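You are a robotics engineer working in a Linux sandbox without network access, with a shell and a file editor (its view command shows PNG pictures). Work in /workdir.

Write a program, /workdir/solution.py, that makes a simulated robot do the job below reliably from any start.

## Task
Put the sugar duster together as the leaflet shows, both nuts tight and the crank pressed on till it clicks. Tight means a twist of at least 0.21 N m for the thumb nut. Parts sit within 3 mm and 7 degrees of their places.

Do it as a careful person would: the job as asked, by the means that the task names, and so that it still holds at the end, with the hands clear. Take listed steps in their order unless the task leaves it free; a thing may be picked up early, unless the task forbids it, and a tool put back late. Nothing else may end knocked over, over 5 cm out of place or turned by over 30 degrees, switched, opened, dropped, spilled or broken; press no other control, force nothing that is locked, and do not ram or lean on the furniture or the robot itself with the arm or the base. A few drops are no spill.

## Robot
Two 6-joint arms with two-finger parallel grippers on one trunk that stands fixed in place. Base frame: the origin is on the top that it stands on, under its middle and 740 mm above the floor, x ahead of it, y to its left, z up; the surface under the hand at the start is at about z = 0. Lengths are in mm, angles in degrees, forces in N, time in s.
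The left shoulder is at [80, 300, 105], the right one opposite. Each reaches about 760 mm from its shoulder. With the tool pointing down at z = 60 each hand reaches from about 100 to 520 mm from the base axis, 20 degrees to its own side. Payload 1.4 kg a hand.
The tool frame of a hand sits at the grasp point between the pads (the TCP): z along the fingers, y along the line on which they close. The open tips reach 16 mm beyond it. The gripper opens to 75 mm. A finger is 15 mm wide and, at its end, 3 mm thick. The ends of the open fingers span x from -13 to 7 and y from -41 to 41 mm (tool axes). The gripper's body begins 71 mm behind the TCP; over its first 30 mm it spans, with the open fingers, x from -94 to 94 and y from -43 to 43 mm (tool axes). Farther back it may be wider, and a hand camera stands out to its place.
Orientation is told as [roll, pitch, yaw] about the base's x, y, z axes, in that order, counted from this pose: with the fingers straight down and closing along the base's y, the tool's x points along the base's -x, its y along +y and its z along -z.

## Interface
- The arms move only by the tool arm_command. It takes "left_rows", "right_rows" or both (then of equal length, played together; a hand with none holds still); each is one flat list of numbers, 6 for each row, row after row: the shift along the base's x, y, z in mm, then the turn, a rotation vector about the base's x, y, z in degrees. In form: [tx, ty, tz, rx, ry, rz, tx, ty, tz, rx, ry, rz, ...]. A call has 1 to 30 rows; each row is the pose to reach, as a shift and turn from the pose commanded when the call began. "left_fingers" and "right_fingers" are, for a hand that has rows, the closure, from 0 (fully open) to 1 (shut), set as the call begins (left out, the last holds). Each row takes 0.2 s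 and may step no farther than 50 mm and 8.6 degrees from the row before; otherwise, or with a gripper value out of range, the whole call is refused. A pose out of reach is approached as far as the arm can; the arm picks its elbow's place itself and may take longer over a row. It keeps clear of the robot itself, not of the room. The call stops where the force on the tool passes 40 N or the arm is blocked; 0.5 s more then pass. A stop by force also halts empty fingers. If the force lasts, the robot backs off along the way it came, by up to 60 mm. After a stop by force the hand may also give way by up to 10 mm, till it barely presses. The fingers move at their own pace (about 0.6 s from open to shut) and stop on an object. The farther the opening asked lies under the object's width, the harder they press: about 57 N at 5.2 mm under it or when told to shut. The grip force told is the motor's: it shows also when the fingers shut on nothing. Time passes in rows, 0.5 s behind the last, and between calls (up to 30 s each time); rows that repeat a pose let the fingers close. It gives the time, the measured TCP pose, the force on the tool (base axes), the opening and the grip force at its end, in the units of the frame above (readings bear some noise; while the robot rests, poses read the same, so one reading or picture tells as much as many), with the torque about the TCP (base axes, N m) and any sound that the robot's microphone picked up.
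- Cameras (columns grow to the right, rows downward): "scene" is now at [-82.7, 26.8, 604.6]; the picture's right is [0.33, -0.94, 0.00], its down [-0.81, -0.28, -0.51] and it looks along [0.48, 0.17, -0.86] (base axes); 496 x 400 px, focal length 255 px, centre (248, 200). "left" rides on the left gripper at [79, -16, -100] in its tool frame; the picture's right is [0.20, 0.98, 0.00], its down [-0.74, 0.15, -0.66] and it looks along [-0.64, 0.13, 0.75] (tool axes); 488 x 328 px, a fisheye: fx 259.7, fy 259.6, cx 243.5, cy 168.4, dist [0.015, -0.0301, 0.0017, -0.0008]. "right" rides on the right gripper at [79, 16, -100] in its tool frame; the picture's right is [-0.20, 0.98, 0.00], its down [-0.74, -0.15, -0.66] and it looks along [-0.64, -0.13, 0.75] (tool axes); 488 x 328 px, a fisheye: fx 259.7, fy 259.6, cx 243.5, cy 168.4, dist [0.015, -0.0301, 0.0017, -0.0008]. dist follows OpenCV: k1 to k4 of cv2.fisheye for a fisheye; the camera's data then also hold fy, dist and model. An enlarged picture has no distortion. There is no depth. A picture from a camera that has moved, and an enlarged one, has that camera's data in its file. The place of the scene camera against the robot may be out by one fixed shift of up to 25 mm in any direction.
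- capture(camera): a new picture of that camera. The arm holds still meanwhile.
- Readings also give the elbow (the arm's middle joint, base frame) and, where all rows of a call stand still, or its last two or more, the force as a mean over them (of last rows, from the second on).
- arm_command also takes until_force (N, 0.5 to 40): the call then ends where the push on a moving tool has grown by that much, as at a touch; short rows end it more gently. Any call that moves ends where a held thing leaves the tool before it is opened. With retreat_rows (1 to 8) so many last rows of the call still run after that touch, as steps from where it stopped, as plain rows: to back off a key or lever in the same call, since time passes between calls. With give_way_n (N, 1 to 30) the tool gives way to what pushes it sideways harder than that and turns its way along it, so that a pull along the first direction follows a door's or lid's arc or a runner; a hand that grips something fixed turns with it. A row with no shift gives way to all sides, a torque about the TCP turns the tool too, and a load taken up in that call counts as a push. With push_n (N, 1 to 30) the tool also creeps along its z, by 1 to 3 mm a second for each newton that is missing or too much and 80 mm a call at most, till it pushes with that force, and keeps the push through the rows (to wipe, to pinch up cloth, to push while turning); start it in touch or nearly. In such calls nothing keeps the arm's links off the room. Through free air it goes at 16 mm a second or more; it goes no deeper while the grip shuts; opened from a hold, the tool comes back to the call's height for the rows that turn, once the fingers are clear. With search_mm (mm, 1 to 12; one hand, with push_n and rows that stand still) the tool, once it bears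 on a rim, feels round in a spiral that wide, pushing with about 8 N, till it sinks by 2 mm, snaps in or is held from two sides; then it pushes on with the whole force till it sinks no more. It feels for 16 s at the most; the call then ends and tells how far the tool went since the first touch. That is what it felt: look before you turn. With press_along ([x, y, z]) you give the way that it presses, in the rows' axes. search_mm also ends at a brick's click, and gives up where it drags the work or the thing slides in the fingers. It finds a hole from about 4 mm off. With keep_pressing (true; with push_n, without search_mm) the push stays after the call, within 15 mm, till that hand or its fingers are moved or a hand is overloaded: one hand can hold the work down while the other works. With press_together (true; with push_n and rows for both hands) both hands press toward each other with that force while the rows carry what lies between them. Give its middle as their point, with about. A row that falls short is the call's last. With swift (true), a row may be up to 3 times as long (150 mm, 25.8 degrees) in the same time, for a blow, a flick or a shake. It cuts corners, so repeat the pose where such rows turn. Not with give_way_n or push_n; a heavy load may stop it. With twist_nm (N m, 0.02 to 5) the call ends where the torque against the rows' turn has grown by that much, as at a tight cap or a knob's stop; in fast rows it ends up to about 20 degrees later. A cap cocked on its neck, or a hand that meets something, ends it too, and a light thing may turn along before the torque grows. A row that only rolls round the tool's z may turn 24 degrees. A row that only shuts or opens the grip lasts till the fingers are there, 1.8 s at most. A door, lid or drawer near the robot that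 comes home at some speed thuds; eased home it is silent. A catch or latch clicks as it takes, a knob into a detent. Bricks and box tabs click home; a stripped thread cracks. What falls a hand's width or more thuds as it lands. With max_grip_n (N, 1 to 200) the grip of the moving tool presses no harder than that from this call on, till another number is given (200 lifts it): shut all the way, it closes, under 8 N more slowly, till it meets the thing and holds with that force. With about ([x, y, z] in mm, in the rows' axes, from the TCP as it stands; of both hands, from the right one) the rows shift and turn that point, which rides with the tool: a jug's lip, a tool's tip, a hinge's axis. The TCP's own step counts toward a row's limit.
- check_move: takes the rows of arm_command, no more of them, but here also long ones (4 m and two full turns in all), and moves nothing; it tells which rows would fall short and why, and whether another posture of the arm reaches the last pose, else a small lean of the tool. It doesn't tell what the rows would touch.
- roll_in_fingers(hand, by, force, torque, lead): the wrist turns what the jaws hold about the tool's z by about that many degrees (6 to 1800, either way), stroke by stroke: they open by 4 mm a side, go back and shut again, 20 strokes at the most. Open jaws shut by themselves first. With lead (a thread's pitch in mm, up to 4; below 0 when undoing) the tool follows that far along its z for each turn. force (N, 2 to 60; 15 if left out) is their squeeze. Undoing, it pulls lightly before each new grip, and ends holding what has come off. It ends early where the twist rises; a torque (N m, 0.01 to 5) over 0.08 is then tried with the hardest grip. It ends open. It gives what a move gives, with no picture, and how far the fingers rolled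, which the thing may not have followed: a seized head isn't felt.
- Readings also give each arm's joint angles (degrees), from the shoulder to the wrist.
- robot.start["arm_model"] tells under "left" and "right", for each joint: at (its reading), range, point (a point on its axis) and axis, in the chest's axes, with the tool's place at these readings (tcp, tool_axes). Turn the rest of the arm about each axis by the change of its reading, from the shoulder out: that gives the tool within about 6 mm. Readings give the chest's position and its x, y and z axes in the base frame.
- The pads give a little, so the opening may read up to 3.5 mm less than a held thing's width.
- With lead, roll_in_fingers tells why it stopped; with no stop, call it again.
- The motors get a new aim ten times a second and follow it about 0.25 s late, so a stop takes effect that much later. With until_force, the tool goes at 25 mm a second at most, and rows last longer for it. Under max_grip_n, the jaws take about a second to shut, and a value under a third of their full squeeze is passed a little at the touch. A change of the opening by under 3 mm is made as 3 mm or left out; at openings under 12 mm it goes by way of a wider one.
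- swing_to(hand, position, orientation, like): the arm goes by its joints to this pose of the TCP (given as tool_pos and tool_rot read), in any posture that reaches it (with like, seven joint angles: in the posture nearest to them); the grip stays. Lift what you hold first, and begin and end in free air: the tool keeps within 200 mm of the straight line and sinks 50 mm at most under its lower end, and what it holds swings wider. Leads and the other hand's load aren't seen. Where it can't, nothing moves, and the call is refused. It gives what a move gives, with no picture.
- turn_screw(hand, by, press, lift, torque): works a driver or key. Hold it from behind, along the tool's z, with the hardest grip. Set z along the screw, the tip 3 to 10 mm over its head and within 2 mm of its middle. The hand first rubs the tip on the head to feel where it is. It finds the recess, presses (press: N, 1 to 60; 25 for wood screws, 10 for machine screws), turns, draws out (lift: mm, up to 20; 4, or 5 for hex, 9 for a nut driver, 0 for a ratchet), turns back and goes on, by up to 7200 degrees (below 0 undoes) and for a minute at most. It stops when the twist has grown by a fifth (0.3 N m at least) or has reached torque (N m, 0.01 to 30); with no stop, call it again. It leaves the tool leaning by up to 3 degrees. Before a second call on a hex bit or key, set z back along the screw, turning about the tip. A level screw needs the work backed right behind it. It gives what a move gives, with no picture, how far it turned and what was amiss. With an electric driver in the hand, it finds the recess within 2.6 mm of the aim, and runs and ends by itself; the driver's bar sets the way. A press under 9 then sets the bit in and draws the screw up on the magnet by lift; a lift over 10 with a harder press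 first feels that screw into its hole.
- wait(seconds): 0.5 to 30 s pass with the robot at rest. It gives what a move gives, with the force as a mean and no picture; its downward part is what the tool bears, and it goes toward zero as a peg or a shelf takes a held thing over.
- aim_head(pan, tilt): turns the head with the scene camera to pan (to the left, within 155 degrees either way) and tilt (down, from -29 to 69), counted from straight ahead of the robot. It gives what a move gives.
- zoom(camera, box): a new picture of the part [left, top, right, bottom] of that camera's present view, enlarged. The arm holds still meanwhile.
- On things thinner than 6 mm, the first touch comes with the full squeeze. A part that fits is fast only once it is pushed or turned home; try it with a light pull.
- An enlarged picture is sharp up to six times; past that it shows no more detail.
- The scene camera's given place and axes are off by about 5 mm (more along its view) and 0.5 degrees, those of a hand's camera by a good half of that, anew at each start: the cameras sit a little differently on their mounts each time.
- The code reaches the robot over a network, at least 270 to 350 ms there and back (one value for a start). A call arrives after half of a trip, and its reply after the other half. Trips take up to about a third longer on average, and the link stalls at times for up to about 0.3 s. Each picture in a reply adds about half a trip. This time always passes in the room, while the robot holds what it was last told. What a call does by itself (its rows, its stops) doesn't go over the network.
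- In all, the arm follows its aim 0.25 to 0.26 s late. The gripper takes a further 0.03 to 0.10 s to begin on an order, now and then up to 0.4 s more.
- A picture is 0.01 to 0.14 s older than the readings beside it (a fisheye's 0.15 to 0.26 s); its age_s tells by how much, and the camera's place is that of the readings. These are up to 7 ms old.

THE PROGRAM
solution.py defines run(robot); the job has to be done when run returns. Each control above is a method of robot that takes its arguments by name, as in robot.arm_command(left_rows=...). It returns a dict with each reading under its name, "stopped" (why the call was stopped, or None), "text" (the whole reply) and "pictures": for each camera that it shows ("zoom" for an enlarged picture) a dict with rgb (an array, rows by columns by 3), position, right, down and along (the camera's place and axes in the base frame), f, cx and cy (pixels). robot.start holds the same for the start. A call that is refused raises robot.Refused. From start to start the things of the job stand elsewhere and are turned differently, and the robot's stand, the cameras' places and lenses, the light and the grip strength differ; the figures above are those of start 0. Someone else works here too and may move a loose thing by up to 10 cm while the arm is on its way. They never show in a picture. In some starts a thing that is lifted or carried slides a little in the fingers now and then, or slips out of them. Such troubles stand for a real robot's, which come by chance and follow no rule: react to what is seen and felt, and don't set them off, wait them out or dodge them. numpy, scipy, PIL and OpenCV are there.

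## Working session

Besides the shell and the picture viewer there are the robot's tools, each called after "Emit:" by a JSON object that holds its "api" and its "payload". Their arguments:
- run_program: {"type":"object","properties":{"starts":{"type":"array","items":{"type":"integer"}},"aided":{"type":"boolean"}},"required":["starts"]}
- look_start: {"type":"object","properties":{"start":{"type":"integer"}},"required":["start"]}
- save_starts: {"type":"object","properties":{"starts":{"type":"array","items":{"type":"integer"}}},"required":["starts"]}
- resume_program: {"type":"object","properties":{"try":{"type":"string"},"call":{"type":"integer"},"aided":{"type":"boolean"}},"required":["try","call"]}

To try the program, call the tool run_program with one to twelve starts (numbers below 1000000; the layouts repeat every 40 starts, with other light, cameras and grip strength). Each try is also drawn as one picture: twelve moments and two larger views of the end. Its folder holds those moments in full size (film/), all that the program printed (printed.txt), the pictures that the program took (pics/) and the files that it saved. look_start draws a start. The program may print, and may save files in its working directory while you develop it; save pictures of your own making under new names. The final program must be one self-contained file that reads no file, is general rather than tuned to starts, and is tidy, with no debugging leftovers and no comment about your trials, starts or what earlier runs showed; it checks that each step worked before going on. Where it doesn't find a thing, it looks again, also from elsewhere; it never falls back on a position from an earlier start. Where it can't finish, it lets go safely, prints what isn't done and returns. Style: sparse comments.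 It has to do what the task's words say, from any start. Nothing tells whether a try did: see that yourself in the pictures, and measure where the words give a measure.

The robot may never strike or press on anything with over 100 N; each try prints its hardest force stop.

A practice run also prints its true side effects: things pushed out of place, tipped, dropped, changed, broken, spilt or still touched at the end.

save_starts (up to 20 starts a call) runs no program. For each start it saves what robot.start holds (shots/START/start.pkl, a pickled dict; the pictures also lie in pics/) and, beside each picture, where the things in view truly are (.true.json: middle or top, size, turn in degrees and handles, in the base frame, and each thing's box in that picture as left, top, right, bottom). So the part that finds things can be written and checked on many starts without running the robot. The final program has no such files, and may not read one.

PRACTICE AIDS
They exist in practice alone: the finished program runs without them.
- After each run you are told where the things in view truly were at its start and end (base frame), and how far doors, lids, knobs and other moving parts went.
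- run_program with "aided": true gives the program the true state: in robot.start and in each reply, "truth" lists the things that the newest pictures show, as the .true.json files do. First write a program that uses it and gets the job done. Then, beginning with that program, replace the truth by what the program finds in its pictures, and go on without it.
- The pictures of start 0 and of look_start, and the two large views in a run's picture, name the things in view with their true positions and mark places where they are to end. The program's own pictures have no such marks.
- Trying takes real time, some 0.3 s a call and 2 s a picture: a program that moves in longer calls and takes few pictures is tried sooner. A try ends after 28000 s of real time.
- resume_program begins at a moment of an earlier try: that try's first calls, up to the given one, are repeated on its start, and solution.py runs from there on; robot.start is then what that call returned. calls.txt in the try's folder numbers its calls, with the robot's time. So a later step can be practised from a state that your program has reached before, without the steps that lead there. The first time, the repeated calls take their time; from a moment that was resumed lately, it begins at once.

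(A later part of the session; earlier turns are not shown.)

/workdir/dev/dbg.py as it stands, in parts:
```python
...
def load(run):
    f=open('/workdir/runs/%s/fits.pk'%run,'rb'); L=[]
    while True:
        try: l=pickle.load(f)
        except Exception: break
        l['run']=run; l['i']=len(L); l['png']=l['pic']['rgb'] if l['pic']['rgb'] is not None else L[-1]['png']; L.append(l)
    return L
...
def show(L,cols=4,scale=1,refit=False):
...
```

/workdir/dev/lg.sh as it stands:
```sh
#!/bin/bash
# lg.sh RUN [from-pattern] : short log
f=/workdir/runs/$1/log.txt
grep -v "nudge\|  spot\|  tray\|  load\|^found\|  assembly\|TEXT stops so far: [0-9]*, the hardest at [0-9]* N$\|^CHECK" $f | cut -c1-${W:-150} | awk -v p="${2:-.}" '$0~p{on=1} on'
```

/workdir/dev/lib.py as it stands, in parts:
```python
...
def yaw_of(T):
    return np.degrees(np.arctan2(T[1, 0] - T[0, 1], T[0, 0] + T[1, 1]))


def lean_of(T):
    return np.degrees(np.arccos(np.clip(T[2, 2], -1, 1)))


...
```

Emit:
{"api": "run_program", "payload": {"starts": [0,3,5,6,7,9,10,11,12,13,14,15], "aided": true}}

```text
start 0: the program ran to its end; ended at 2045 s after 898 calls; force stops 0; side effects: none; picture: runs/034_start0/film.png
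truly, at the start (base frame, mm): duster base middle [325.0, 182.0, 22.0], turned -82.0 degrees; catch pan middle [281.0, 547.0, 16.0], turned -149.0 degrees; wire grid middle [448.0, 550.0, 17.0], turned -90.0 degrees; hopper bridge middle [488.0, -110.0, 17.0], turned -90.0 degrees; square column middle [495.0, 445.0, 66.0], turned -90.0 degrees; spout collar middle [293.0, -40.0, 19.0], turned -40.0 degrees; hopper tube middle [85.0, -72.0, 26.0], turned -3.0 degrees; sieve cup middle [269.0, -206.0, 32.0], turned 77.0 degrees; stirring paddle middle [370.0, -36.0, 49.0], turned 116.0 degrees; hopper lid middle [346.0, -198.0, 12.0], turned -6.0 degrees; shaft bush middle [421.0, -219.0, 14.0], turned 152.0 degrees; thumb nut middle [339.0, 362.0, 11.0], turned -135.0 degrees; thumb nut middle [396.0, 409.0, 11.0], turned 28.0 degrees; crank handle middle [410.0, -109.0, 19.0], turned -90.0 degrees; hopper tray middle [370.0, -110.0, 7.0], turned -90.0 degrees; pan tray middle [370.0, 490.0, 12.0], turned -90.0 degrees
truly, at the end (base frame, mm): duster base middle [325.0, 182.0, 22.0], turned -82.0 degrees; catch pan middle [325.0, 182.0, 35.0], turned 146.0 degrees; wire grid middle [326.0, 181.0, 40.0], turned -139.0 degrees; hopper bridge middle [325.0, 182.0, 124.0], turned -81.0 degrees; square column middle [311.0, 279.0, 76.0], turned -83.0 degrees; square column middle [339.0, 85.0, 76.0], turned -82.0 degrees; spout collar middle [326.0, 181.0, 128.0], turned 4.0 degrees; hopper tube middle [327.0, 181.0, 158.0], turned 109.0 degrees; sieve cup middle [327.0, 181.0, 165.0], turned 114.0 degrees; stirring paddle middle [327.0, 181.0, 186.0], turned -172.0 degrees; hopper lid middle [328.0, 181.0, 195.0], turned 39.0 degrees; shaft bush middle [328.0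, 181.0, 203.0], turned -160.0 degrees; thumb nut middle [339.0, 85.0, 136.0], turned 78.0 degrees; thumb nut middle [311.0, 279.0, 136.0], turned -57.0 degrees; crank handle middle [341.0, 164.0, 235.0], turned -53.0 degrees; hopper tray middle [370.0, -110.0, 7.0], turned -90.0 degrees
TROUBLE the crank is not where it was seen 1724.7
TROUBLE the crank is not where it was seen 1780.0
TROUBLE the crank is not where it was seen 1838.3
TROUBLE the crank is not where it was seen 1892.0
TROUBLE the crank is not where it was seen 1945.9
TROUBLE the base is not where it was seen 2044.8
crank Trouble('the base is not where it was seen')
cpu 143 mem 265

start 3: the program ran to its end; ended at 2063 s after 975 calls; force stops 0; side effects: none; picture: runs/034_start3/film.png
truly, at the start (base frame, mm): duster base middle [353.0, 97.0, 22.0], turned -89.0 degrees; bearing ring middle [170.0, 285.0, 5.0], turned 141.0 degrees; catch pan middle [300.0, 431.0, 16.0], turned -101.0 degrees; wire grid middle [453.0, 451.0, 17.0], turned -89.0 degrees; hopper bridge middle [488.0, -210.0, 17.0], turned -90.0 degrees; square column middle [501.0, 346.0, 66.0], turned -89.0 degrees; square column middle [502.0, 291.0, 66.0], turned -89.0 degrees; spout collar middle [304.0, -379.0, 15.0], turned 44.0 degrees; hopper tube middle [177.0, -322.0, 26.0], turned -166.0 degrees; sieve cup middle [103.0, -130.0, 28.0], turned 90.0 degrees; stirring paddle middle [352.0, -97.0, 49.0], turned -84.0 degrees; hopper lid middle [333.0, -198.0, 12.0], turned 81.0 degrees; shaft bush middle [425.0, -279.0, 14.0], turned -70.0 degrees; thumb nut middle [332.0, 320.0, 11.0], turned -89.0 degrees; thumb nut middle [445.0, 362.0, 11.0], turned -179.0 degrees; crank handle middle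 [407.0, -156.0, 19.0], turned -71.0 degrees
truly, at the end (base frame, mm): duster base middle [353.0, 98.0, 22.0], turned -89.0 degrees; catch pan middle [353.0, 97.0, 35.0], turned -175.0 degrees; wire grid middle [353.0, 97.0, 40.0], turned -148.0 degrees; hopper bridge middle [353.0, 97.0, 124.0], turned -89.0 degrees; square column middle [352.0, 196.0, 76.0], turned -91.0 degrees; square column middle [354.0, 0.0, 76.0], turned -180.0 degrees; spout collar middle [352.0, 96.0, 128.0], turned 104.0 degrees; hopper tube middle [352.0, 97.0, 158.0], turned 78.0 degrees; sieve cup middle [352.0, 98.0, 165.0], turned 167.0 degrees; stirring paddle middle [353.0, 97.0, 186.0], turned -96.0 degrees; hopper lid middle [352.0, 97.0, 195.0], turned 101.0 degrees; shaft bush middle [353.0, 97.0, 203.0], turned -8.0 degrees; thumb nut middle [354.0, 0.0, 136.0], turned -138.0 degrees; thumb nut middle [352.0, 196.0, 136.0], turned 147.0 degrees; crank handle middle [350.0, 76.0, 235.0], turned -98.0 degrees
all done
cpu 123 mem 244

start 5: the program ran to its end; ended at 763 s after 323 calls; force stops 0; side effects: none; picture: runs/034_start5/film.png
truly, at the start (base frame, mm): duster base middle [374.0, -134.0, 22.0], turned -51.0 degrees; bearing ring middle [94.0, -71.0, 5.0], turned -149.0 degrees; catch pan middle [100.0, 100.0, 16.0], turned -45.0 degrees; wire grid middle [211.0, 211.0, 17.0], turned -45.0 degrees; hopper bridge middle [706.0, -228.0, 17.0], turned -45.0 degrees; square column middle [318.0, 170.0, 66.0], turned -45.0 degrees; square column middle [357.0, 131.0, 66.0], turned -45.0 degrees; hopper tube middle [642.0, -518.0, 26.0], turned 122.0 degrees; sieve cup middle [437.0, -438.0, 28.0], turned 134.0 degrees; stirring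 paddle middle [695.0, -366.0, 49.0], turned -53.0 degrees; hopper lid middle [598.0, -336.0, 12.0], turned -45.0 degrees; shaft bush middle [505.0, -279.0, 14.0], turned 136.0 degrees; thumb nut middle [216.0, 32.0, 11.0], turned -45.0 degrees; thumb nut middle [252.0, 60.0, 11.0], turned 91.0 degrees; crank handle middle [545.0, -257.0, 19.0], turned 127.0 degrees; napkin middle [553.0, 94.0, 21.0], its own corners [[658.0, 141.0, 1.0], [551.0, 179.0, 1.0], [520.0, 170.0, 1.0], [519.0, -53.0, 1.0]], 25% lying open
truly, at the end (base frame, mm): duster base middle [374.0, -134.0, 22.0], turned -51.0 degrees; catch pan middle [374.0, -135.0, 35.0], turned -36.0 degrees; wire grid middle [375.0, -135.0, 40.0], turned -96.0 degrees; hopper bridge middle [706.0, -228.0, 17.0], turned -45.0 degrees; square column middle [312.0, -58.0, 76.0], turned -51.0 degrees; square column middle [436.0, -210.0, 76.0], turned -51.0 degrees; spout collar middle [606.0, -449.0, 19.0], turned 137.0 degrees; hopper tube middle [642.0, -518.0, 26.0], turned 122.0 degrees; sieve cup middle [437.0, -438.0, 28.0], turned 134.0 degrees; stirring paddle middle [695.0, -366.0, 49.0], turned -53.0 degrees; hopper lid middle [598.0, -336.0, 12.0], turned -45.0 degrees; shaft bush middle [505.0, -279.0, 14.0], turned 136.0 degrees; thumb nut middle [216.0, 32.0, 11.0], turned -45.0 degrees; thumb nut middle [252.0, 60.0, 11.0], turned 91.0 degrees; crank handle middle [545.0, -257.0, 19.0], turned 127.0 degrees; counter stand leaflet middle [536.0, 126.0, 1013.0], turned -45.0 degrees
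TROUBLE no hand can take the bridge to its place 497.4
TROUBLE no hand can take the bridge to its place 626.5
TROUBLE no hand can take the bridge to its place 741.4
TROUBLE no hand can take the bridge to its place 741.4
TROUBLE no hand can take the bridge to its place 741.4
TROUBLE no hand can take the bridge to its place 741.4
bridge Trouble('no hand can take the bridge to its place')
cpu 131 mem 440

start 6: the program ran to its end; ended at 1805 s after 797 calls; force stops 0; side effects: none; picture: runs/034_start6/film.png
truly, at the start (base frame, mm): duster base middle [376.0, -213.0, 22.0], turned -108.0 degrees; bearing ring middle [174.0, 55.0, 5.0], turned -154.0 degrees; catch pan middle [292.0, 150.0, 16.0], turned -90.0 degrees; wire grid middle [448.0, 150.0, 17.0], turned -90.0 degrees; hopper bridge middle [488.0, -510.0, 17.0], turned -90.0 degrees; square column middle [495.0, 45.0, 66.0], turned -90.0 degrees; square column middle [495.0, -10.0, 66.0], turned -90.0 degrees; spout collar middle [257.0, -555.0, 19.0], turned -15.0 degrees; hopper tube middle [97.0, -495.0, 26.0], turned -143.0 degrees; sieve cup middle [107.0, -634.0, 28.0], turned 103.0 degrees; stirring paddle middle [419.0, -465.0, 49.0], turned -119.0 degrees; hopper lid middle [335.0, -510.0, 12.0], turned -90.0 degrees; shaft bush middle [323.0, -577.0, 14.0], turned 127.0 degrees; thumb nut middle [341.0, 8.0, 11.0], turned -9.0 degrees; thumb nut middle [434.0, 46.0, 11.0], turned 148.0 degrees; crank handle middle [412.0, -548.0, 19.0], turned 133.0 degrees
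truly, at the end (base frame, mm): duster base middle [376.0, -213.0, 22.0], turned -108.0 degrees; catch pan middle [376.0, -213.0, 35.0], turned -138.0 degrees; wire grid middle [377.0, -213.0, 40.0], turned -123.0 degrees; hopper bridge middle [375.0, -213.0, 124.0], turned -108.0 degrees; square column middle [406.0, -119.0, 76.0], turned -109.0 degrees; square column middle [346.0, -307.0, 76.0], turned -108.0 degrees; spout collar middle [375.0, -212.0, 128.0], turned 42.0 degrees; hopper tube middle [375.0, -213.0, 158.0], turned -23.0 degrees; sieve cup middle [375.0, -212.0, 165.0], turned -171.0 degrees; stirring paddle middle [376.0, -212.0, 186.0], turned -118.0 degrees; hopper lid middle [376.0, -213.0, 195.0], turned -53.0 degrees; shaft bush middle [376.0, -213.0, 203.0], turned -179.0 degrees; thumb nut middle [346.0, -307.0, 136.0], turned -80.0 degrees; thumb nut middle [406.0, -119.0, 136.0], turned 124.0 degrees; crank handle middle [368.0, -232.0, 235.0], turned -113.0 degrees
all done
cpu 131 mem 318

start 7: the program ran to its end; ended at 1677 s after 838 calls; force stops 0; side effects: duster column is still touched; picture: runs/034_start7/film.png
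truly, at the start (base frame, mm): duster base middle [390.0, 173.0, 22.0], turned 178.0 degrees; bearing ring middle [300.0, 391.0, 9.0], turned 132.0 degrees; catch pan middle [283.0, 529.0, 16.0], turned -86.0 degrees; wire grid middle [439.0, 539.0, 17.0], turned -86.0 degrees; hopper bridge middle [488.0, -110.0, 17.0], turned -90.0 degrees; square column middle [492.0, 437.0, 66.0], turned -86.0 degrees; spout collar middle [236.0, -52.0, 19.0], turned -3.0 degrees; hopper tube middle [114.0, -92.0, 26.0], turned 178.0 degrees; sieve cup middle [132.0, -176.0, 28.0], turned -23.0 degrees; stirring paddle middle [335.0, -25.0, 49.0], turned -90.0 degrees; hopper lid middle [335.0, -110.0, 12.0], turned -90.0 degrees; shaft bush middle [295.0, 14.0, 14.0], turned -83.0 degrees; thumb nut middle [361.0, 353.0, 11.0], turned -63.0 degrees; thumb nut middle [402.0, 441.0, 11.0], turned -70.0 degrees; crank handle middle [395.0, -108.0, 19.0], turned 72.0 degrees; pan tray middle [364.0, 474.0, 12.0], turned -86.0 degrees
truly, at the end (base frame, mm): duster base middle [390.0, 173.0, 22.0], turned 178.0 degrees; bearing ring middle [391.0, 173.0, 19.0], turned 100.0 degrees; catch pan middle [391.0, 173.0, 35.0], turned -167.0 degrees; wire grid middle [391.0, 174.0, 40.0], turned -148.0 degrees; hopper bridge middle [488.0, -110.0, 17.0], turned -90.0 degrees; square column middle [493.0, 170.0, 116.0], turned -90.0 degrees; square column middle [139.0, -38.0, 62.0], turned 180.0 degrees; spout collar middle [236.0, -52.0, 19.0], turned -3.0 degrees; hopper tube middle [114.0, -92.0, 26.0], turned 178.0 degrees; sieve cup middle [132.0, -176.0, 28.0], turned -23.0 degrees; stirring paddle middle [335.0, -25.0, 49.0], turned -90.0 degrees; hopper lid middle [335.0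, -110.0, 12.0], turned -90.0 degrees; shaft bush middle [295.0, 14.0, 14.0], turned -83.0 degrees; thumb nut middle [361.0, 353.0, 11.0], turned -63.0 degrees; thumb nut middle [401.0, 441.0, 11.0], turned -70.0 degrees; crank handle middle [395.0, -108.0, 19.0], turned 72.0 degrees
TROUBLE the column does not go in 550.5
TROUBLE the column does not go in 765.0
TROUBLE the column does not go in 988.3
TROUBLE the column does not go in 1207.8
TROUBLE the column does not go in 1446.9
TROUBLE the column does not go in 1677.1
column Trouble('the column does not go in')
cpu 129 mem 351

start 9: the program ran to its end; ended at 1923 s after 934 calls; force stops 0; side effects: none; picture: runs/034_start9/film.png
truly, at the start (base frame, mm): duster base middle [369.0, 190.0, 22.0], turned 21.0 degrees; bearing ring middle [220.0, 393.0, 9.0], turned -26.0 degrees; catch pan middle [293.0, 553.0, 16.0], turned -94.0 degrees; wire grid middle [449.0, 543.0, 17.0], turned -94.0 degrees; hopper bridge middle [488.0, -110.0, 17.0], turned -90.0 degrees; square column middle [489.0, 435.0, 66.0], turned -94.0 degrees; square column middle [485.0, 380.0, 66.0], turned -94.0 degrees; spout collar middle [258.0, -25.0, 19.0], turned -90.0 degrees; hopper tube middle [145.0, -195.0, 26.0], turned -159.0 degrees; sieve cup middle [132.0, -37.0, 28.0], turned 31.0 degrees; stirring paddle middle [334.0, -44.0, 49.0], turned -115.0 degrees; hopper lid middle [335.0, -110.0, 12.0], turned -90.0 degrees; shaft bush middle [417.0, -189.0, 14.0], turned 114.0 degrees; thumb nut middle [359.0, 419.0, 11.0], turned 95.0 degrees; thumb nut middle [420.0, 420.0, 11.0], turned -115.0 degrees; crank handle middle [409.0, -85.0, 19.0], turned -133.0 degrees
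truly, at the end (base frame, mm): duster base middle [369.0, 190.0, 22.0], turned 21.0 degrees; bearing ring middle [370.0, 190.0, 19.0], turned -33.0 degrees; catch pan middle [370.0, 190.0, 35.0], turned -163.0 degrees; wire grid middle [370.0, 191.0, 40.0], turned -149.0 degrees; hopper bridge middle [369.0, 190.0, 124.0], turned 22.0 degrees; square column middle [461.0, 226.0, 76.0], turned -69.0 degrees; stirring paddle middle [339.0, -65.0, 27.0], turned -137.0 degrees; hopper lid middle [337.0, -64.0, 30.0], turned 34.0 degrees; shaft bush middle [398.0, -155.0, 15.0], turned -4.0 degrees; thumb nut middle [461.0, 226.0, 136.0], turned -140.0 degrees; crank handle middle [468.0, -100.0, 14.0], turned -153.0 degrees; hopper tray middle [370.0, -104.0, 7.0], turned -89.0 degrees; sugar duster leaflet middle [635.0, -160.0, 133.0], turned -90.0 degrees; napkin middle [608.0, 224.0, 21.0], its own corners [[715.0, 185.0, 1.0], [666.0, 287.0, 1.0], [639.0, 301.0, 1.0], [482.0, 132.0, 6.0]], 26% lying open
TROUBLE the bush does not go in 1837.0
TROUBLE the bush has slipped 1846.2
TROUBLE the bush has slipped 1854.3
TROUBLE the bush has slipped 1863.7
TROUBLE the bush has slipped 1871.6
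TROUBLE the bush is not where it was seen 1922.0
bush Trouble('the bush is not where it was seen')
cpu 119 mem 247

start 10: the program ran to its end; ended at 1620 s after 716 calls; force stops 0; side effects: none; picture: runs/034_start10/film.png
truly, at the start (base frame, mm): duster base middle [380.0, 93.0, 22.0], turned -139.0 degrees; bearing ring middle [169.0, 368.0, 5.0], turned -75.0 degrees; catch pan middle [292.0, 450.0, 16.0], turned -90.0 degrees; wire grid middle [448.0, 450.0, 17.0], turned -90.0 degrees; hopper bridge middle [488.0, -210.0, 17.0], turned -90.0 degrees; square column middle [495.0, 345.0, 66.0], turned -90.0 degrees; square column middle [495.0, 290.0, 66.0], turned -90.0 degrees; spout collar middle [258.0, -125.0, 19.0], turned -90.0 degrees; hopper tube middle [93.0, -136.0, 26.0], turned -134.0 degrees; sieve cup middle [234.0, -303.0, 32.0], turned 58.0 degrees; stirring paddle middle [362.0, -123.0, 49.0], turned -144.0 degrees; hopper lid middle [326.0, -205.0, 12.0], turned -117.0 degrees; shaft bush middle [424.0, -144.0, 14.0], turned -39.0 degrees; thumb nut middle [347.0, 295.0, 11.0], turned -87.0 degrees; thumb nut middle [455.0, 350.0, 11.0], turned -26.0 degrees; crank handle middle [404.0, -242.0, 19.0], turned 115.0 degrees
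truly, at the end (base frame, mm): duster base middle [380.0, 93.0, 22.0], turned -139.0 degrees; bearing ring middle [380.0, 94.0, 19.0], turned -122.0 degrees; catch pan middle [380.0, 93.0, 35.0], turned -153.0 degrees; wire grid middle [379.0, 93.0, 40.0], turned -139.0 degrees; hopper bridge middle [380.0, 94.0, 124.0], turned 41.0 degrees; square column middle [454.0, 158.0, 76.0], turned -140.0 degrees; square column middle [306.0, 29.0, 76.0], turned -140.0 degrees; spout collar middle [379.0, 93.0, 128.0], turned -63.0 degrees; hopper tube middle [379.0, 94.0, 158.0], turned -47.0 degrees; sieve cup middle [379.0, 94.0, 165.0], turned 101.0 degrees; hopper lid middle [379.0, 94.0, 195.0], turned -90.0 degrees; shaft bush middle [380.0, 94.0, 203.0], turned -30.0 degrees; thumb nut middle [306.0, 29.0, 136.0], turned -142.0 degrees; thumb nut middle [454.0, 158.0, 136.0], turned -56.0 degrees; crank handle middle [364.0, 80.0, 235.0], turned -137.0 degrees
TROUBLE the crank has slipped 1491.0
all done
cpu 129 mem 250

start 11: the program ran to its end; ended at 142 s after 40 calls; force stops 0; side effects: none; picture: runs/034_start11/film.png
truly, at the start (base frame, mm): duster base middle [326.0, 188.0, 22.0], turned -77.0 degrees; bearing ring middle [150.0, 548.0, 5.0], turned 95.0 degrees; catch pan middle [292.0, 550.0, 16.0], turned -90.0 degrees; wire grid middle [447.0, 560.0, 17.0], turned 98.0 degrees; hopper bridge middle [488.0, -110.0, 17.0], turned -90.0 degrees; square column middle [495.0, 445.0, 66.0], turned -90.0 degrees; spout collar middle [136.0, -29.0, 15.0], turned -72.0 degrees; hopper tube middle [122.0, -157.0, 26.0], turned -128.0 degrees; sieve cup middle [287.0, -268.0, 28.0], turned -31.0 degrees; stirring paddle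 middle [364.0, -8.0, 49.0], turned 160.0 degrees; hopper lid middle [351.0, -137.0, 12.0], turned -91.0 degrees; shaft bush middle [362.0, -198.0, 14.0], turned -23.0 degrees; thumb nut middle [340.0, 405.0, 11.0], turned -72.0 degrees; thumb nut middle [428.0, 409.0, 11.0], turned -127.0 degrees; crank handle middle [410.0, -109.0, 19.0], turned -90.0 degrees; hopper tray middle [370.0, -110.0, 7.0], turned -90.0 degrees
truly, at the end (base frame, mm): duster base middle [326.0, 188.0, 22.0], turned -77.0 degrees; bearing ring middle [150.0, 548.0, 5.0], turned 95.0 degrees; catch pan middle [292.0, 550.0, 16.0], turned -90.0 degrees; wire grid middle [447.0, 560.0, 17.0], turned 98.0 degrees; hopper bridge middle [488.0, -110.0, 17.0], turned -90.0 degrees; square column middle [495.0, 445.0, 66.0], turned -90.0 degrees; square column middle [495.0, 390.0, 66.0], turned -90.0 degrees; spout collar middle [136.0, -29.0, 15.0], turned -72.0 degrees; hopper tube middle [122.0, -157.0, 26.0], turned -128.0 degrees; sieve cup middle [287.0, -268.0, 28.0], turned -31.0 degrees; stirring paddle middle [364.0, -8.0, 49.0], turned 160.0 degrees; hopper lid middle [351.0, -137.0, 12.0], turned -91.0 degrees; shaft bush middle [362.0, -198.0, 14.0], turned -23.0 degrees; thumb nut middle [340.0, 405.0, 11.0], turned -72.0 degrees; thumb nut middle [428.0, 409.0, 11.0], turned -127.0 degrees; crank handle middle [410.0, -109.0, 19.0], turned -90.0 degrees
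 Trouble('there is no clear way for the arm')
cpu 59 mem 249

start 12: the program ran to its end; ended at 2504 s after 1307 calls; force stops 0; side effects: none; picture: runs/034_start12/film.png
truly, at the start (base frame, mm): duster base middle [395.0, -209.0, 22.0], turned 156.0 degrees; bearing ring middle [263.0, 39.0, 9.0], turned -16.0 degrees; catch pan middle [267.0, 173.0, 16.0], turned 156.0 degrees; wire grid middle [423.0, 155.0, 17.0], turned -91.0 degrees; hopper bridge middle [488.0, -510.0, 17.0], turned -90.0 degrees; square column middle [468.0, 49.0, 66.0], turned -91.0 degrees; square column middle [467.0, -6.0, 66.0], turned -91.0 degrees; spout collar middle [150.0, -429.0, 15.0], turned 152.0 degrees; hopper tube middle [76.0, -552.0, 26.0], turned -20.0 degrees; sieve cup middle [257.0, -547.0, 32.0], turned 4.0 degrees; stirring paddle middle [367.0, -398.0, 49.0], turned 73.0 degrees; hopper lid middle [335.0, -510.0, 12.0], turned -90.0 degrees; shaft bush middle [430.0, -614.0, 14.0], turned -82.0 degrees; thumb nut middle [349.0, -15.0, 11.0], turned -57.0 degrees; thumb nut middle [344.0, 53.0, 11.0], turned 99.0 degrees; crank handle middle [410.0, -509.0, 19.0], turned -90.0 degrees
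truly, at the end (base frame, mm): duster base middle [394.0, -209.0, 22.0], turned 156.0 degrees; catch pan middle [395.0, -209.0, 35.0], turned 102.0 degrees; wire grid middle [395.0, -210.0, 40.0], turned -131.0 degrees; hopper bridge middle [395.0, -211.0, 124.0], turned -24.0 degrees; square column middle [484.0, -249.0, 76.0], turned -115.0 degrees; square column middle [305.0, -170.0, 76.0], turned -25.0 degrees; spout collar middle [394.0, -211.0, 128.0], turned 158.0 degrees; hopper tube middle [393.0, -211.0, 158.0], turned 82.0 degrees; sieve cup middle [392.0, -211.0, 165.0], turned 56.0 degrees; stirring paddle middle [392.0, -210.0, 186.0], turned 97.0 degrees; hopper lid middle [392.0, -210.0, 195.0], turned -26.0 degrees; shaft bush middle [392.0, -210.0, 203.0], turned -31.0 degrees; thumb nut middle [484.0, -249.0, 136.0], turned -148.0 degrees; thumb nut middle [305.0, -170.0, 136.0], turned 60.0 degrees; crank handle middle [412.0, -214.0, 235.0], turned -11.0 degrees
TROUBLE the column does not go in 485.2
TROUBLE the crank is not where it was seen 2408.9
TROUBLE the crank is not where it was seen 2456.1
all done
cpu 143 mem 283

start 13: the program ran to its end; ended at 2380 s after 1224 calls; force stops 0; side effects: none; picture: runs/034_start13/film.png
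truly, at the start (base frame, mm): duster base middle [286.0, 144.0, 22.0], turned -93.0 degrees; bearing ring middle [118.0, 425.0, 5.0], turned -96.0 degrees; catch pan middle [246.0, 500.0, 16.0], turned -86.0 degrees; wire grid middle [402.0, 510.0, 17.0], turned -86.0 degrees; hopper bridge middle [438.0, -160.0, 17.0], turned -90.0 degrees; square column middle [456.0, 408.0, 66.0], turned -86.0 degrees; square column middle [459.0, 353.0, 66.0], turned -86.0 degrees; spout collar middle [29.0, -111.0, 15.0], turned -76.0 degrees; hopper tube middle [121.0, -129.0, 26.0], turned 172.0 degrees; sieve cup middle [223.0, -320.0, 28.0], turned -38.0 degrees; stirring paddle middle [318.0, -47.0, 49.0], turned -29.0 degrees; hopper lid middle [285.0, -160.0, 12.0], turned -90.0 degrees; shaft bush middle [319.0, -235.0, 14.0], turned 24.0 degrees; thumb nut middle [320.0, 387.0, 11.0], turned -152.0 degrees; thumb nut middle [388.0, 402.0, 11.0], turned 103.0 degrees; crank handle middle [371.0, -171.0, 19.0], turned 115.0 degrees
truly, at the end (base frame, mm): duster base middle [286.0, 145.0, 22.0], turned -93.0 degrees; bearing ring middle [286.0, 145.0, 19.0], turned 142.0 degrees; catch pan middle [286.0, 145.0, 35.0], turned -164.0 degrees; wire grid middle [285.0, 145.0, 40.0], turned -149.0 degrees; hopper bridge middle [285.0, 144.0, 124.0], turned -92.0 degrees; square column middle [290.0, 243.0, 76.0], turned -93.0 degrees; square column middle [281.0, 47.0, 76.0], turned -93.0 degrees; spout collar middle [285.0, 144.0, 128.0], turned 56.0 degrees; hopper tube middle [284.0, 145.0, 158.0], turned -146.0 degrees; sieve cup middle [285.0, 145.0, 165.0], turned 5.0 degrees; stirring paddle middle [286.0, 145.0, 186.0], turned -31.0 degrees; hopper lid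 middle [285.0, 146.0, 195.0], turned -64.0 degrees; shaft bush middle [286.0, 146.0, 203.0], turned 45.0 degrees; thumb nut middle [281.0, 47.0, 136.0], turned 135.0 degrees; thumb nut middle [290.0, 243.0, 136.0], turned 64.0 degrees; crank handle middle [287.0, 166.0, 235.0], turned 88.0 degrees
all done
cpu 131 mem 265

start 14: the program ran to its end; ended at 2051 s after 1012 calls; force stops 0; side effects: none; picture: runs/034_start14/film.png
truly, at the start (base frame, mm): duster base middle [299.0, 74.0, 22.0], turned -87.0 degrees; bearing ring middle [181.0, 304.0, 5.0], turned -168.0 degrees; catch pan middle [292.0, 450.0, 16.0], turned -90.0 degrees; wire grid middle [448.0, 450.0, 17.0], turned -90.0 degrees; hopper bridge middle [488.0, -210.0, 17.0], turned -90.0 degrees; square column middle [495.0, 345.0, 66.0], turned -90.0 degrees; square column middle [495.0, 290.0, 66.0], turned -90.0 degrees; spout collar middle [258.0, -125.0, 19.0], turned -90.0 degrees; hopper tube middle [67.0, -118.0, 26.0], turned 124.0 degrees; sieve cup middle [291.0, -370.0, 28.0], turned 8.0 degrees; stirring paddle middle [335.0, -125.0, 49.0], turned -90.0 degrees; hopper lid middle [335.0, -210.0, 12.0], turned -90.0 degrees; shaft bush middle [370.0, -292.0, 14.0], turned 177.0 degrees; thumb nut middle [399.0, 352.0, 11.0], turned 48.0 degrees; thumb nut middle [375.0, 299.0, 11.0], turned -173.0 degrees; crank handle middle [407.0, -226.0, 19.0], turned -49.0 degrees
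truly, at the end (base frame, mm): duster base middle [299.0, 74.0, 22.0], turned -87.0 degrees; catch pan middle [299.0, 74.0, 35.0], turned -162.0 degrees; wire grid middle [300.0, 74.0, 40.0], turned -151.0 degrees; hopper bridge middle [298.0, 73.0, 124.0], turned -87.0 degrees; square column middle [294.0, 172.0, 76.0], turned -89.0 degrees; square column middle [303.0, -24.0, 76.0], turned -178.0 degrees; spout collar middle [298.0, 74.0, 128.0], turned -51.0 degrees; hopper tube middle [298.0, 74.0, 158.0], turned 111.0 degrees; sieve cup middle [298.0, 75.0, 165.0], turned 99.0 degrees; stirring paddle middle [300.0, 75.0, 186.0], turned -85.0 degrees; hopper lid middle [299.0, 75.0, 195.0], turned -72.0 degrees; shaft bush middle [299.0, 75.0, 203.0], turned -117.0 degrees; thumb nut middle [294.0, 172.0, 136.0], turned -1.0 degrees; thumb nut middle [303.0, -24.0, 136.0], turned 123.0 degrees; crank handle middle [301.0, 54.0, 235.0], turned -85.0 degrees
all done
cpu 119 mem 350

start 15: the program ran to its end; ended at 1507 s after 772 calls; force stops 0; side effects: duster column is still touched; picture: runs/034_start15/film.png
truly, at the start (base frame, mm): duster base middle [346.0, -217.0, 22.0], turned 176.0 degrees; bearing ring middle [127.0, -2.0, 5.0], turned -29.0 degrees; catch pan middle [242.0, 100.0, 16.0], turned -90.0 degrees; wire grid middle [398.0, 100.0, 17.0], turned -90.0 degrees; hopper bridge middle [438.0, -560.0, 17.0], turned -90.0 degrees; square column middle [445.0, -5.0, 66.0], turned -90.0 degrees; square column middle [445.0, -60.0, 66.0], turned -90.0 degrees; spout collar middle [215.0, -515.0, 19.0], turned 71.0 degrees; hopper tube middle [43.0, -673.0, 26.0], turned 134.0 degrees; sieve cup middle [47.0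, -520.0, 28.0], turned -148.0 degrees; stirring paddle middle [363.0, -492.0, 49.0], turned 92.0 degrees; hopper lid middle [282.0, -638.0, 12.0], turned 145.0 degrees; shaft bush middle [288.0, -709.0, 10.0], turned -105.0 degrees; thumb nut middle [281.0, -11.0, 11.0], turned -139.0 degrees; thumb nut middle [295.0, -63.0, 11.0], turned -43.0 degrees; crank handle middle [360.0, -559.0, 19.0], turned -90.0 degrees
truly, at the end (base frame, mm): duster base middle [346.0, -217.0, 22.0], turned 176.0 degrees; catch pan middle [346.0, -218.0, 35.0], turned -141.0 degrees; wire grid middle [346.0, -218.0, 40.0], turned -120.0 degrees; hopper bridge middle [438.0, -560.0, 17.0], turned -90.0 degrees; square column middle [445.0, -223.0, 118.0], turned 1.0 degrees; square column middle [213.0, 115.0, 66.0], turned 0.0 degrees; spout collar middle [215.0, -515.0, 19.0], turned 71.0 degrees; hopper tube middle [43.0, -673.0, 26.0], turned 134.0 degrees; sieve cup middle [47.0, -520.0, 28.0], turned -148.0 degrees; stirring paddle middle [363.0, -492.0, 49.0], turned 92.0 degrees; hopper lid middle [282.0, -638.0, 12.0], turned 145.0 degrees; shaft bush middle [288.0, -709.0, 10.0], turned -105.0 degrees; thumb nut middle [281.0, -11.0, 11.0], turned -139.0 degrees; thumb nut middle [295.0, -63.0, 11.0], turned -43.0 degrees; crank handle middle [360.0, -559.0, 19.0], turned -90.0 degrees; napkin middle [555.0, -224.0, 22.0], its own corners [[665.0, -265.0, 1.0], [616.0, -163.0, 1.0], [590.0, -143.0, 1.0], [425.0, -319.0, 1.0]], 29% lying open
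TROUBLE the column does not go in 505.8
TROUBLE the column does not go in 699.5
TROUBLE the column does not go in 905.7
TROUBLE the column does not go in 1108.0
TROUBLE the column does not go in 1304.8
TROUBLE the column does not go in 1506.9
column Trouble('the column does not go in')
cpu 123 mem 283
```

```bash
cd /workdir; sort -k2 -n /tmp/mem.txt | tail -1
W=170 dev/lg.sh 034_start7 "DONE wire" | head -60
```

```text
13:36 2702 1282 25
DONE wire grid
column left cost 1.4 tilt 22 34 375.6
  at grip [-2.44  0.55 -1.29 -0.37  0.29  0.13]
  opening 15.2 16
  over gate [-0.14  0.07 -1.89  0.11 -0.43 -0.65]
  sink to 26.5 at 31.87 [ -6.86   2.85 -31.87   0.47   2.05  -0.16] [ 6.4 -1.5  4.7]
  sink to 26.5 at 31.74 [ -6.61   2.05 -31.74   0.44   2.17  -0.05] [ 4.9 -1.5  4.2]
  sink to 26.5 at 30.82 [ -1.4   -0.03 -30.82   0.07   0.49  -0.43] [-3.5  1.   2. ]
  sink to 26.5 at 30.58 [ -2.71  -0.36 -30.58   0.12   0.61  -0.53] [-1.2 -0.2  2.5]
  over gate [ 0.28 -0.23 -5.45  0.1  -0.61 -0.59]
  sink to 26.5 at 32.17 [ -5.33   2.44 -32.17   0.49   1.68  -0.1 ] [ 7.9 -2.   5.3]
  sink to 26.5 at 32.20 [ -7.43   2.34 -32.2    0.48   2.31  -0.04] [ 4.6 -1.3  3.7]
  sink to 26.5 at 31.67 [ -1.01  -0.52 -31.67   0.18   0.32  -0.43] [-4.5  0.9 -2.2]
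  sink to 26.5 at 31.15 [ -0.59   0.42 -31.15   0.07   0.21  -0.38] [-4.2  1.5  0.8]
  over gate [ 0.19  0.01 -5.36 -0.06 -0.7  -1.29]
  sink to 26.5 at 32.05 [ -4.47   2.67 -32.05   0.51   1.38   0.53] [ 7.1 -2.4  6. ]
  sink to 26.5 at 31.37 [ -4.46   3.07 -31.37   0.56   1.6    0.47] [ 7.1 -2.8  5.8]
  sink to 26.5 at 30.67 [ -1.13  -0.7  -30.67   0.     0.14  -0.25] [-5.9  2.4 -1.8]
  sink to 26.5 at 30.63 [ -1.11  -0.12 -30.63  -0.02   0.15  -0.37] [-7.2  2.7 -2.1]
  over gate [-0.19 -0.16 -1.49 -0.22 -0.57  0.36]
  sink to 26.5 at 30.73 [ -4.33   3.19 -30.73   0.54   1.34   0.29] [ 7.6 -2.2  6.1]
  sink to 26.5 at 29.85 [ -1.89   0.42 -29.85   0.11   0.66   0.17] [-6.9  2.4 -0.4]
  sink to 26.5 at 30.08 [ -0.81   1.24 -30.08   0.39   0.29  -0.16] [-7.6  2.1  0.2]
  sink to 26.5 at 30.44 [ -0.2    0.15 -30.44   0.17   0.12  -0.56] [-3.7  0.8  1.9]
  over gate [ 0.06  0.8  -2.81  0.16 -0.37 -0.75]
  sink to 26.5 at 32.12 [ -6.24   3.69 -32.12   0.7    1.77  -0.09] [ 8.5 -2.8  5.8]
  sink to 26.5 at 30.97 [ -5.31   2.9  -30.97   0.52   1.55   0.38] [ 7.5 -2.6  5.2]
  sink to 26.5 at 30.41 [ -0.07  -0.71 -30.41   0.01   0.06  -0.35] [-3.5  1.   1.5]
  sink to 26.5 at 29.49 [ -0.05   1.09 -29.49   0.35   0.58  -0.08] [ 6.5 -2.8  5.9]
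  over gate [-0.53 -0.53 -3.43 -1.06 -0.9   1.21]
  sink to 26.5 at 30.97 [ -1.04   1.12 -30.97   0.56   0.68   0.04] [ 6.  -3.1  5.4]
  sink to 26.5 at 30.60 [ -0.73   0.17 -30.6    0.38   0.49  -0.03] [ 7.4 -3.7  5.2]
  sink to 26.5 at 30.18 [ -0.48   0.4  -30.18   0.43   0.64  -0.21] [ 5.1 -3.2  4.9]
  sink to 26.5 at 29.55 [ -0.86   0.32 -29.55   0.36   0.24  -0.45] [ 6.7 -3.8  6.2]
TROUBLE the column does not go in 550.5
  put down [-0.26  1.15 -1.64  0.27 -0.01  0.13]
   TRUTH square column [139. -38.  62.] 180.0 {'tilt': 0}
follow base 0.73/983 [ 0.56 -3.28 -0.54  0.01 -0.07 -1.49]
column left cost 1.8 tilt 22 34 596.3
  at grip [ 0.25 -0.19  0.95  0.28 -0.04 -0.04]
  opening 15.2 16
  over gate [ 0.14 -0.2  -6.08  0.41 -0.69 -0.66]
  sink to 26.5 at 31.27 [ -0.66   1.32 -31.27   0.65   0.93  -0.12] [ 6.6 -3.3  6.2]
  sink to 26.5 at 31.09 [ -0.45   0.81 -31.09   0.58   0.67   0.03] [ 5.8 -2.3  5.9]
  sink to 26.5 at 30.48 [ -0.84   0.73 -30.48   0.52   0.8    0.03] [ 6.4 -3.3  6.2]
  sink to 26.5 at 29.95 [ -0.48   0.68 -29.95   0.45   0.65  -0.16] [ 6.5 -2.5  5.1]
  over gate [-0.26 -0.01 -1.46  0.18 -1.05 -0.17]
  sink to 26.5 at 31.43 [ -0.33   1.15 -31.43   0.36   0.5    0.16] [ 8.5 -2.2  6.4]
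  sink to 26.5 at 31.42 [ -0.58   0.74 -31.42   0.38   0.64   0.12] [ 7.3 -0.9  6. ]
  sink to 26.5 at 30.56 [  0.12   0.23 -30.56   0.34   0.34  -0.03] [ 7.2 -2.1  5.4]
  sink to 26.5 at 30.09 [ -0.06   0.43 -30.09   0.47   0.63  -0.12] [ 7.3 -2.6  5.4]
   TRUTH napkin [606. 222.  21.] None {}
  over gate [-0.19 -0.11 -2.68  0.44 -1.25  0.07]
  sink to 26.5 at 32.19 [ -6.36   1.99 -32.19   0.58   1.42  -0.33] [ 8.  -2.4  5. ]
  sink to 26.5 at 32.19 [ -7.65   0.73 -32.19   0.49   1.9   -0.37] [ 7.7 -1.8  6.3]
  sink to 26.5 at 31.23 [ -4.55  -0.76 -31.23   0.18   1.24  -0.21] [ 7.  -1.8  5.1]
  sink to 26.5 at 30.52 [  0.09  -1.04 -30.52  -0.01  -0.08  -0.52] [-4.4  2.2  0. ]
  over gate [-0.19 -0.14 -2.86  0.06 -0.58  0.32]
  sink to 26.5 at 31.23 [ -7.53   3.23 -31.23   0.74   1.75  -0.13] [ 7.4 -3.3  5.8]
  sink to 26.5 at 31.25 [ -9.08   2.98 -31.25   0.53   1.98  -0.16] [ 6.2 -2.1  5.6]
```

```bash
cd /workdir/dev && cat > t35.py <<'E'
from dbg import *
L=[l for l in load('034_start7') if l['tag']=='column']
for l in L[:12]: print(l['i'],'%.0f'%l['t'],l['group'][0][0],'%.2f/%d'%(l['share'],l['count']),l['T'][:3,3],'lean %.1f yaw %.1f'%(lean_of(l['T']),yaw_of(l['T'])))
M=[l for l in load('034_start15') if l['tag']=='column']
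for l in M[:12]: print(l['i'],'%.0f'%l['t'],l['group'][0][0],'%.2f/%d'%(l['share'],l['count']),l['T'][:3,3],'lean %.1f yaw %.1f'%(lean_of(l['T']),yaw_of(l['T'])))
f=lambda L,k:[l for l in L if l['group'][0][0]=='BASE'][k]
show([f(L,1),L[L.index(f(L,1))+1],f(M,1),M[M.index(f(M,1))+1]],cols=2,scale=1.5)
E
sed -i 's/L\[L.index(f(L,1))+1\]/L[f(L,1)["i"]-L[0]["i"]+1]/; s/M\[M.index(f(M,1))+1\]/M[f(M,1)["i"]-M[0]["i"]+1]/' t35.py; python3 t35.py; grep "vs truth" ../runs/034_start{7,15}/log.txt | cut -c1-120
```

```text
33 376 COLUMN 0.81/162 [492.   377.69   4.24] lean 0.1 yaw 4.9
34 376 COLUMN 0.84/154 [488.71 432.53   4.2 ] lean 0.0 yaw 3.5
35 376 PAN_TRAY 0.93/90 [358.87 468.68  -0.04] lean 0.0 yaw 3.7
36 379 COLUMN 0.83/252 [492.19 376.05   5.45] lean 0.1 yaw 3.5
37 393 COLUMN 0.81/236 [489.24 374.83  35.21] lean 0.7 yaw 3.0
38 397 BASE 0.59/722 [384.98 165.98   0.59] lean 0.1 yaw 178.7
39 397 COLUMN 0.77/235 [480.4  157.65  61.84] lean 0.3 yaw -3.1
40 400 COLUMN 0.85/235 [484.37 164.74  58.25] lean 0.6 yaw -1.2
41 421 BASE 0.65/733 [384.89 165.31   0.43] lean 0.1 yaw 179.4
42 421 COLUMN 0.84/238 [482.38 163.18  56.68] lean 0.3 yaw -1.5
43 446 BASE 0.64/726 [384.65 164.7    0.58] lean 0.1 yaw 179.4
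44 446 COLUMN 0.87/240 [482.46 162.79  57.46] lean 0.3 yaw -0.7
31 367 COLUMN 0.82/169 [445.3  -55.29   4.14] lean 0.1 yaw 0.5
32 367 COLUMN 0.84/162 [444.81  -0.26   4.01] lean 0.1 yaw 0.7
33 367 PAN_TRAY 0.95/94 [316.65  45.33   0.01] lean 0.0 yaw 0.8
34 370 COLUMN 0.88/251 [445.1  -55.4    4.59] lean 0.2 yaw 0.8
35 381 COLUMN 0.76/219 [441.72 -57.05  34.91] lean 0.9 yaw 0.4
36 384 BASE 0.74/682 [ 349.28 -216.36    0.31] lean 0.1 yaw 177.2
37 384 COLUMN 0.86/210 [ 448.12 -219.68   65.42] lean 0.6 yaw -5.8
38 388 COLUMN 0.85/217 [ 447.56 -221.54   57.87] lean 0.3 yaw -3.5
39 406 BASE 0.75/714 [ 349.01 -216.54    0.13] lean 0.1 yaw 177.3
40 406 COLUMN 0.83/218 [ 446.04 -220.25   56.34] lean 0.4 yaw -3.0
41 426 BASE 0.76/695 [ 349.17 -215.76    0.24] lean 0.1 yaw 177.4
42 426 COLUMN 0.83/216 [ 447.98 -220.38   56.89] lean 0.4 yaw -3.1
../runs/034_start7/log.txt:vs truth base [-5. -3.  0.]; bearing ring [-4. -2.  0.]; catch pan [-5. -3.  0.]; wire grid [
../runs/034_start15/log.txt:vs truth base [1. 5. 0.]; bearing ring [-1.  3.  0.]; catch pan [-0.  4.  0.]; wire grid [0.
```

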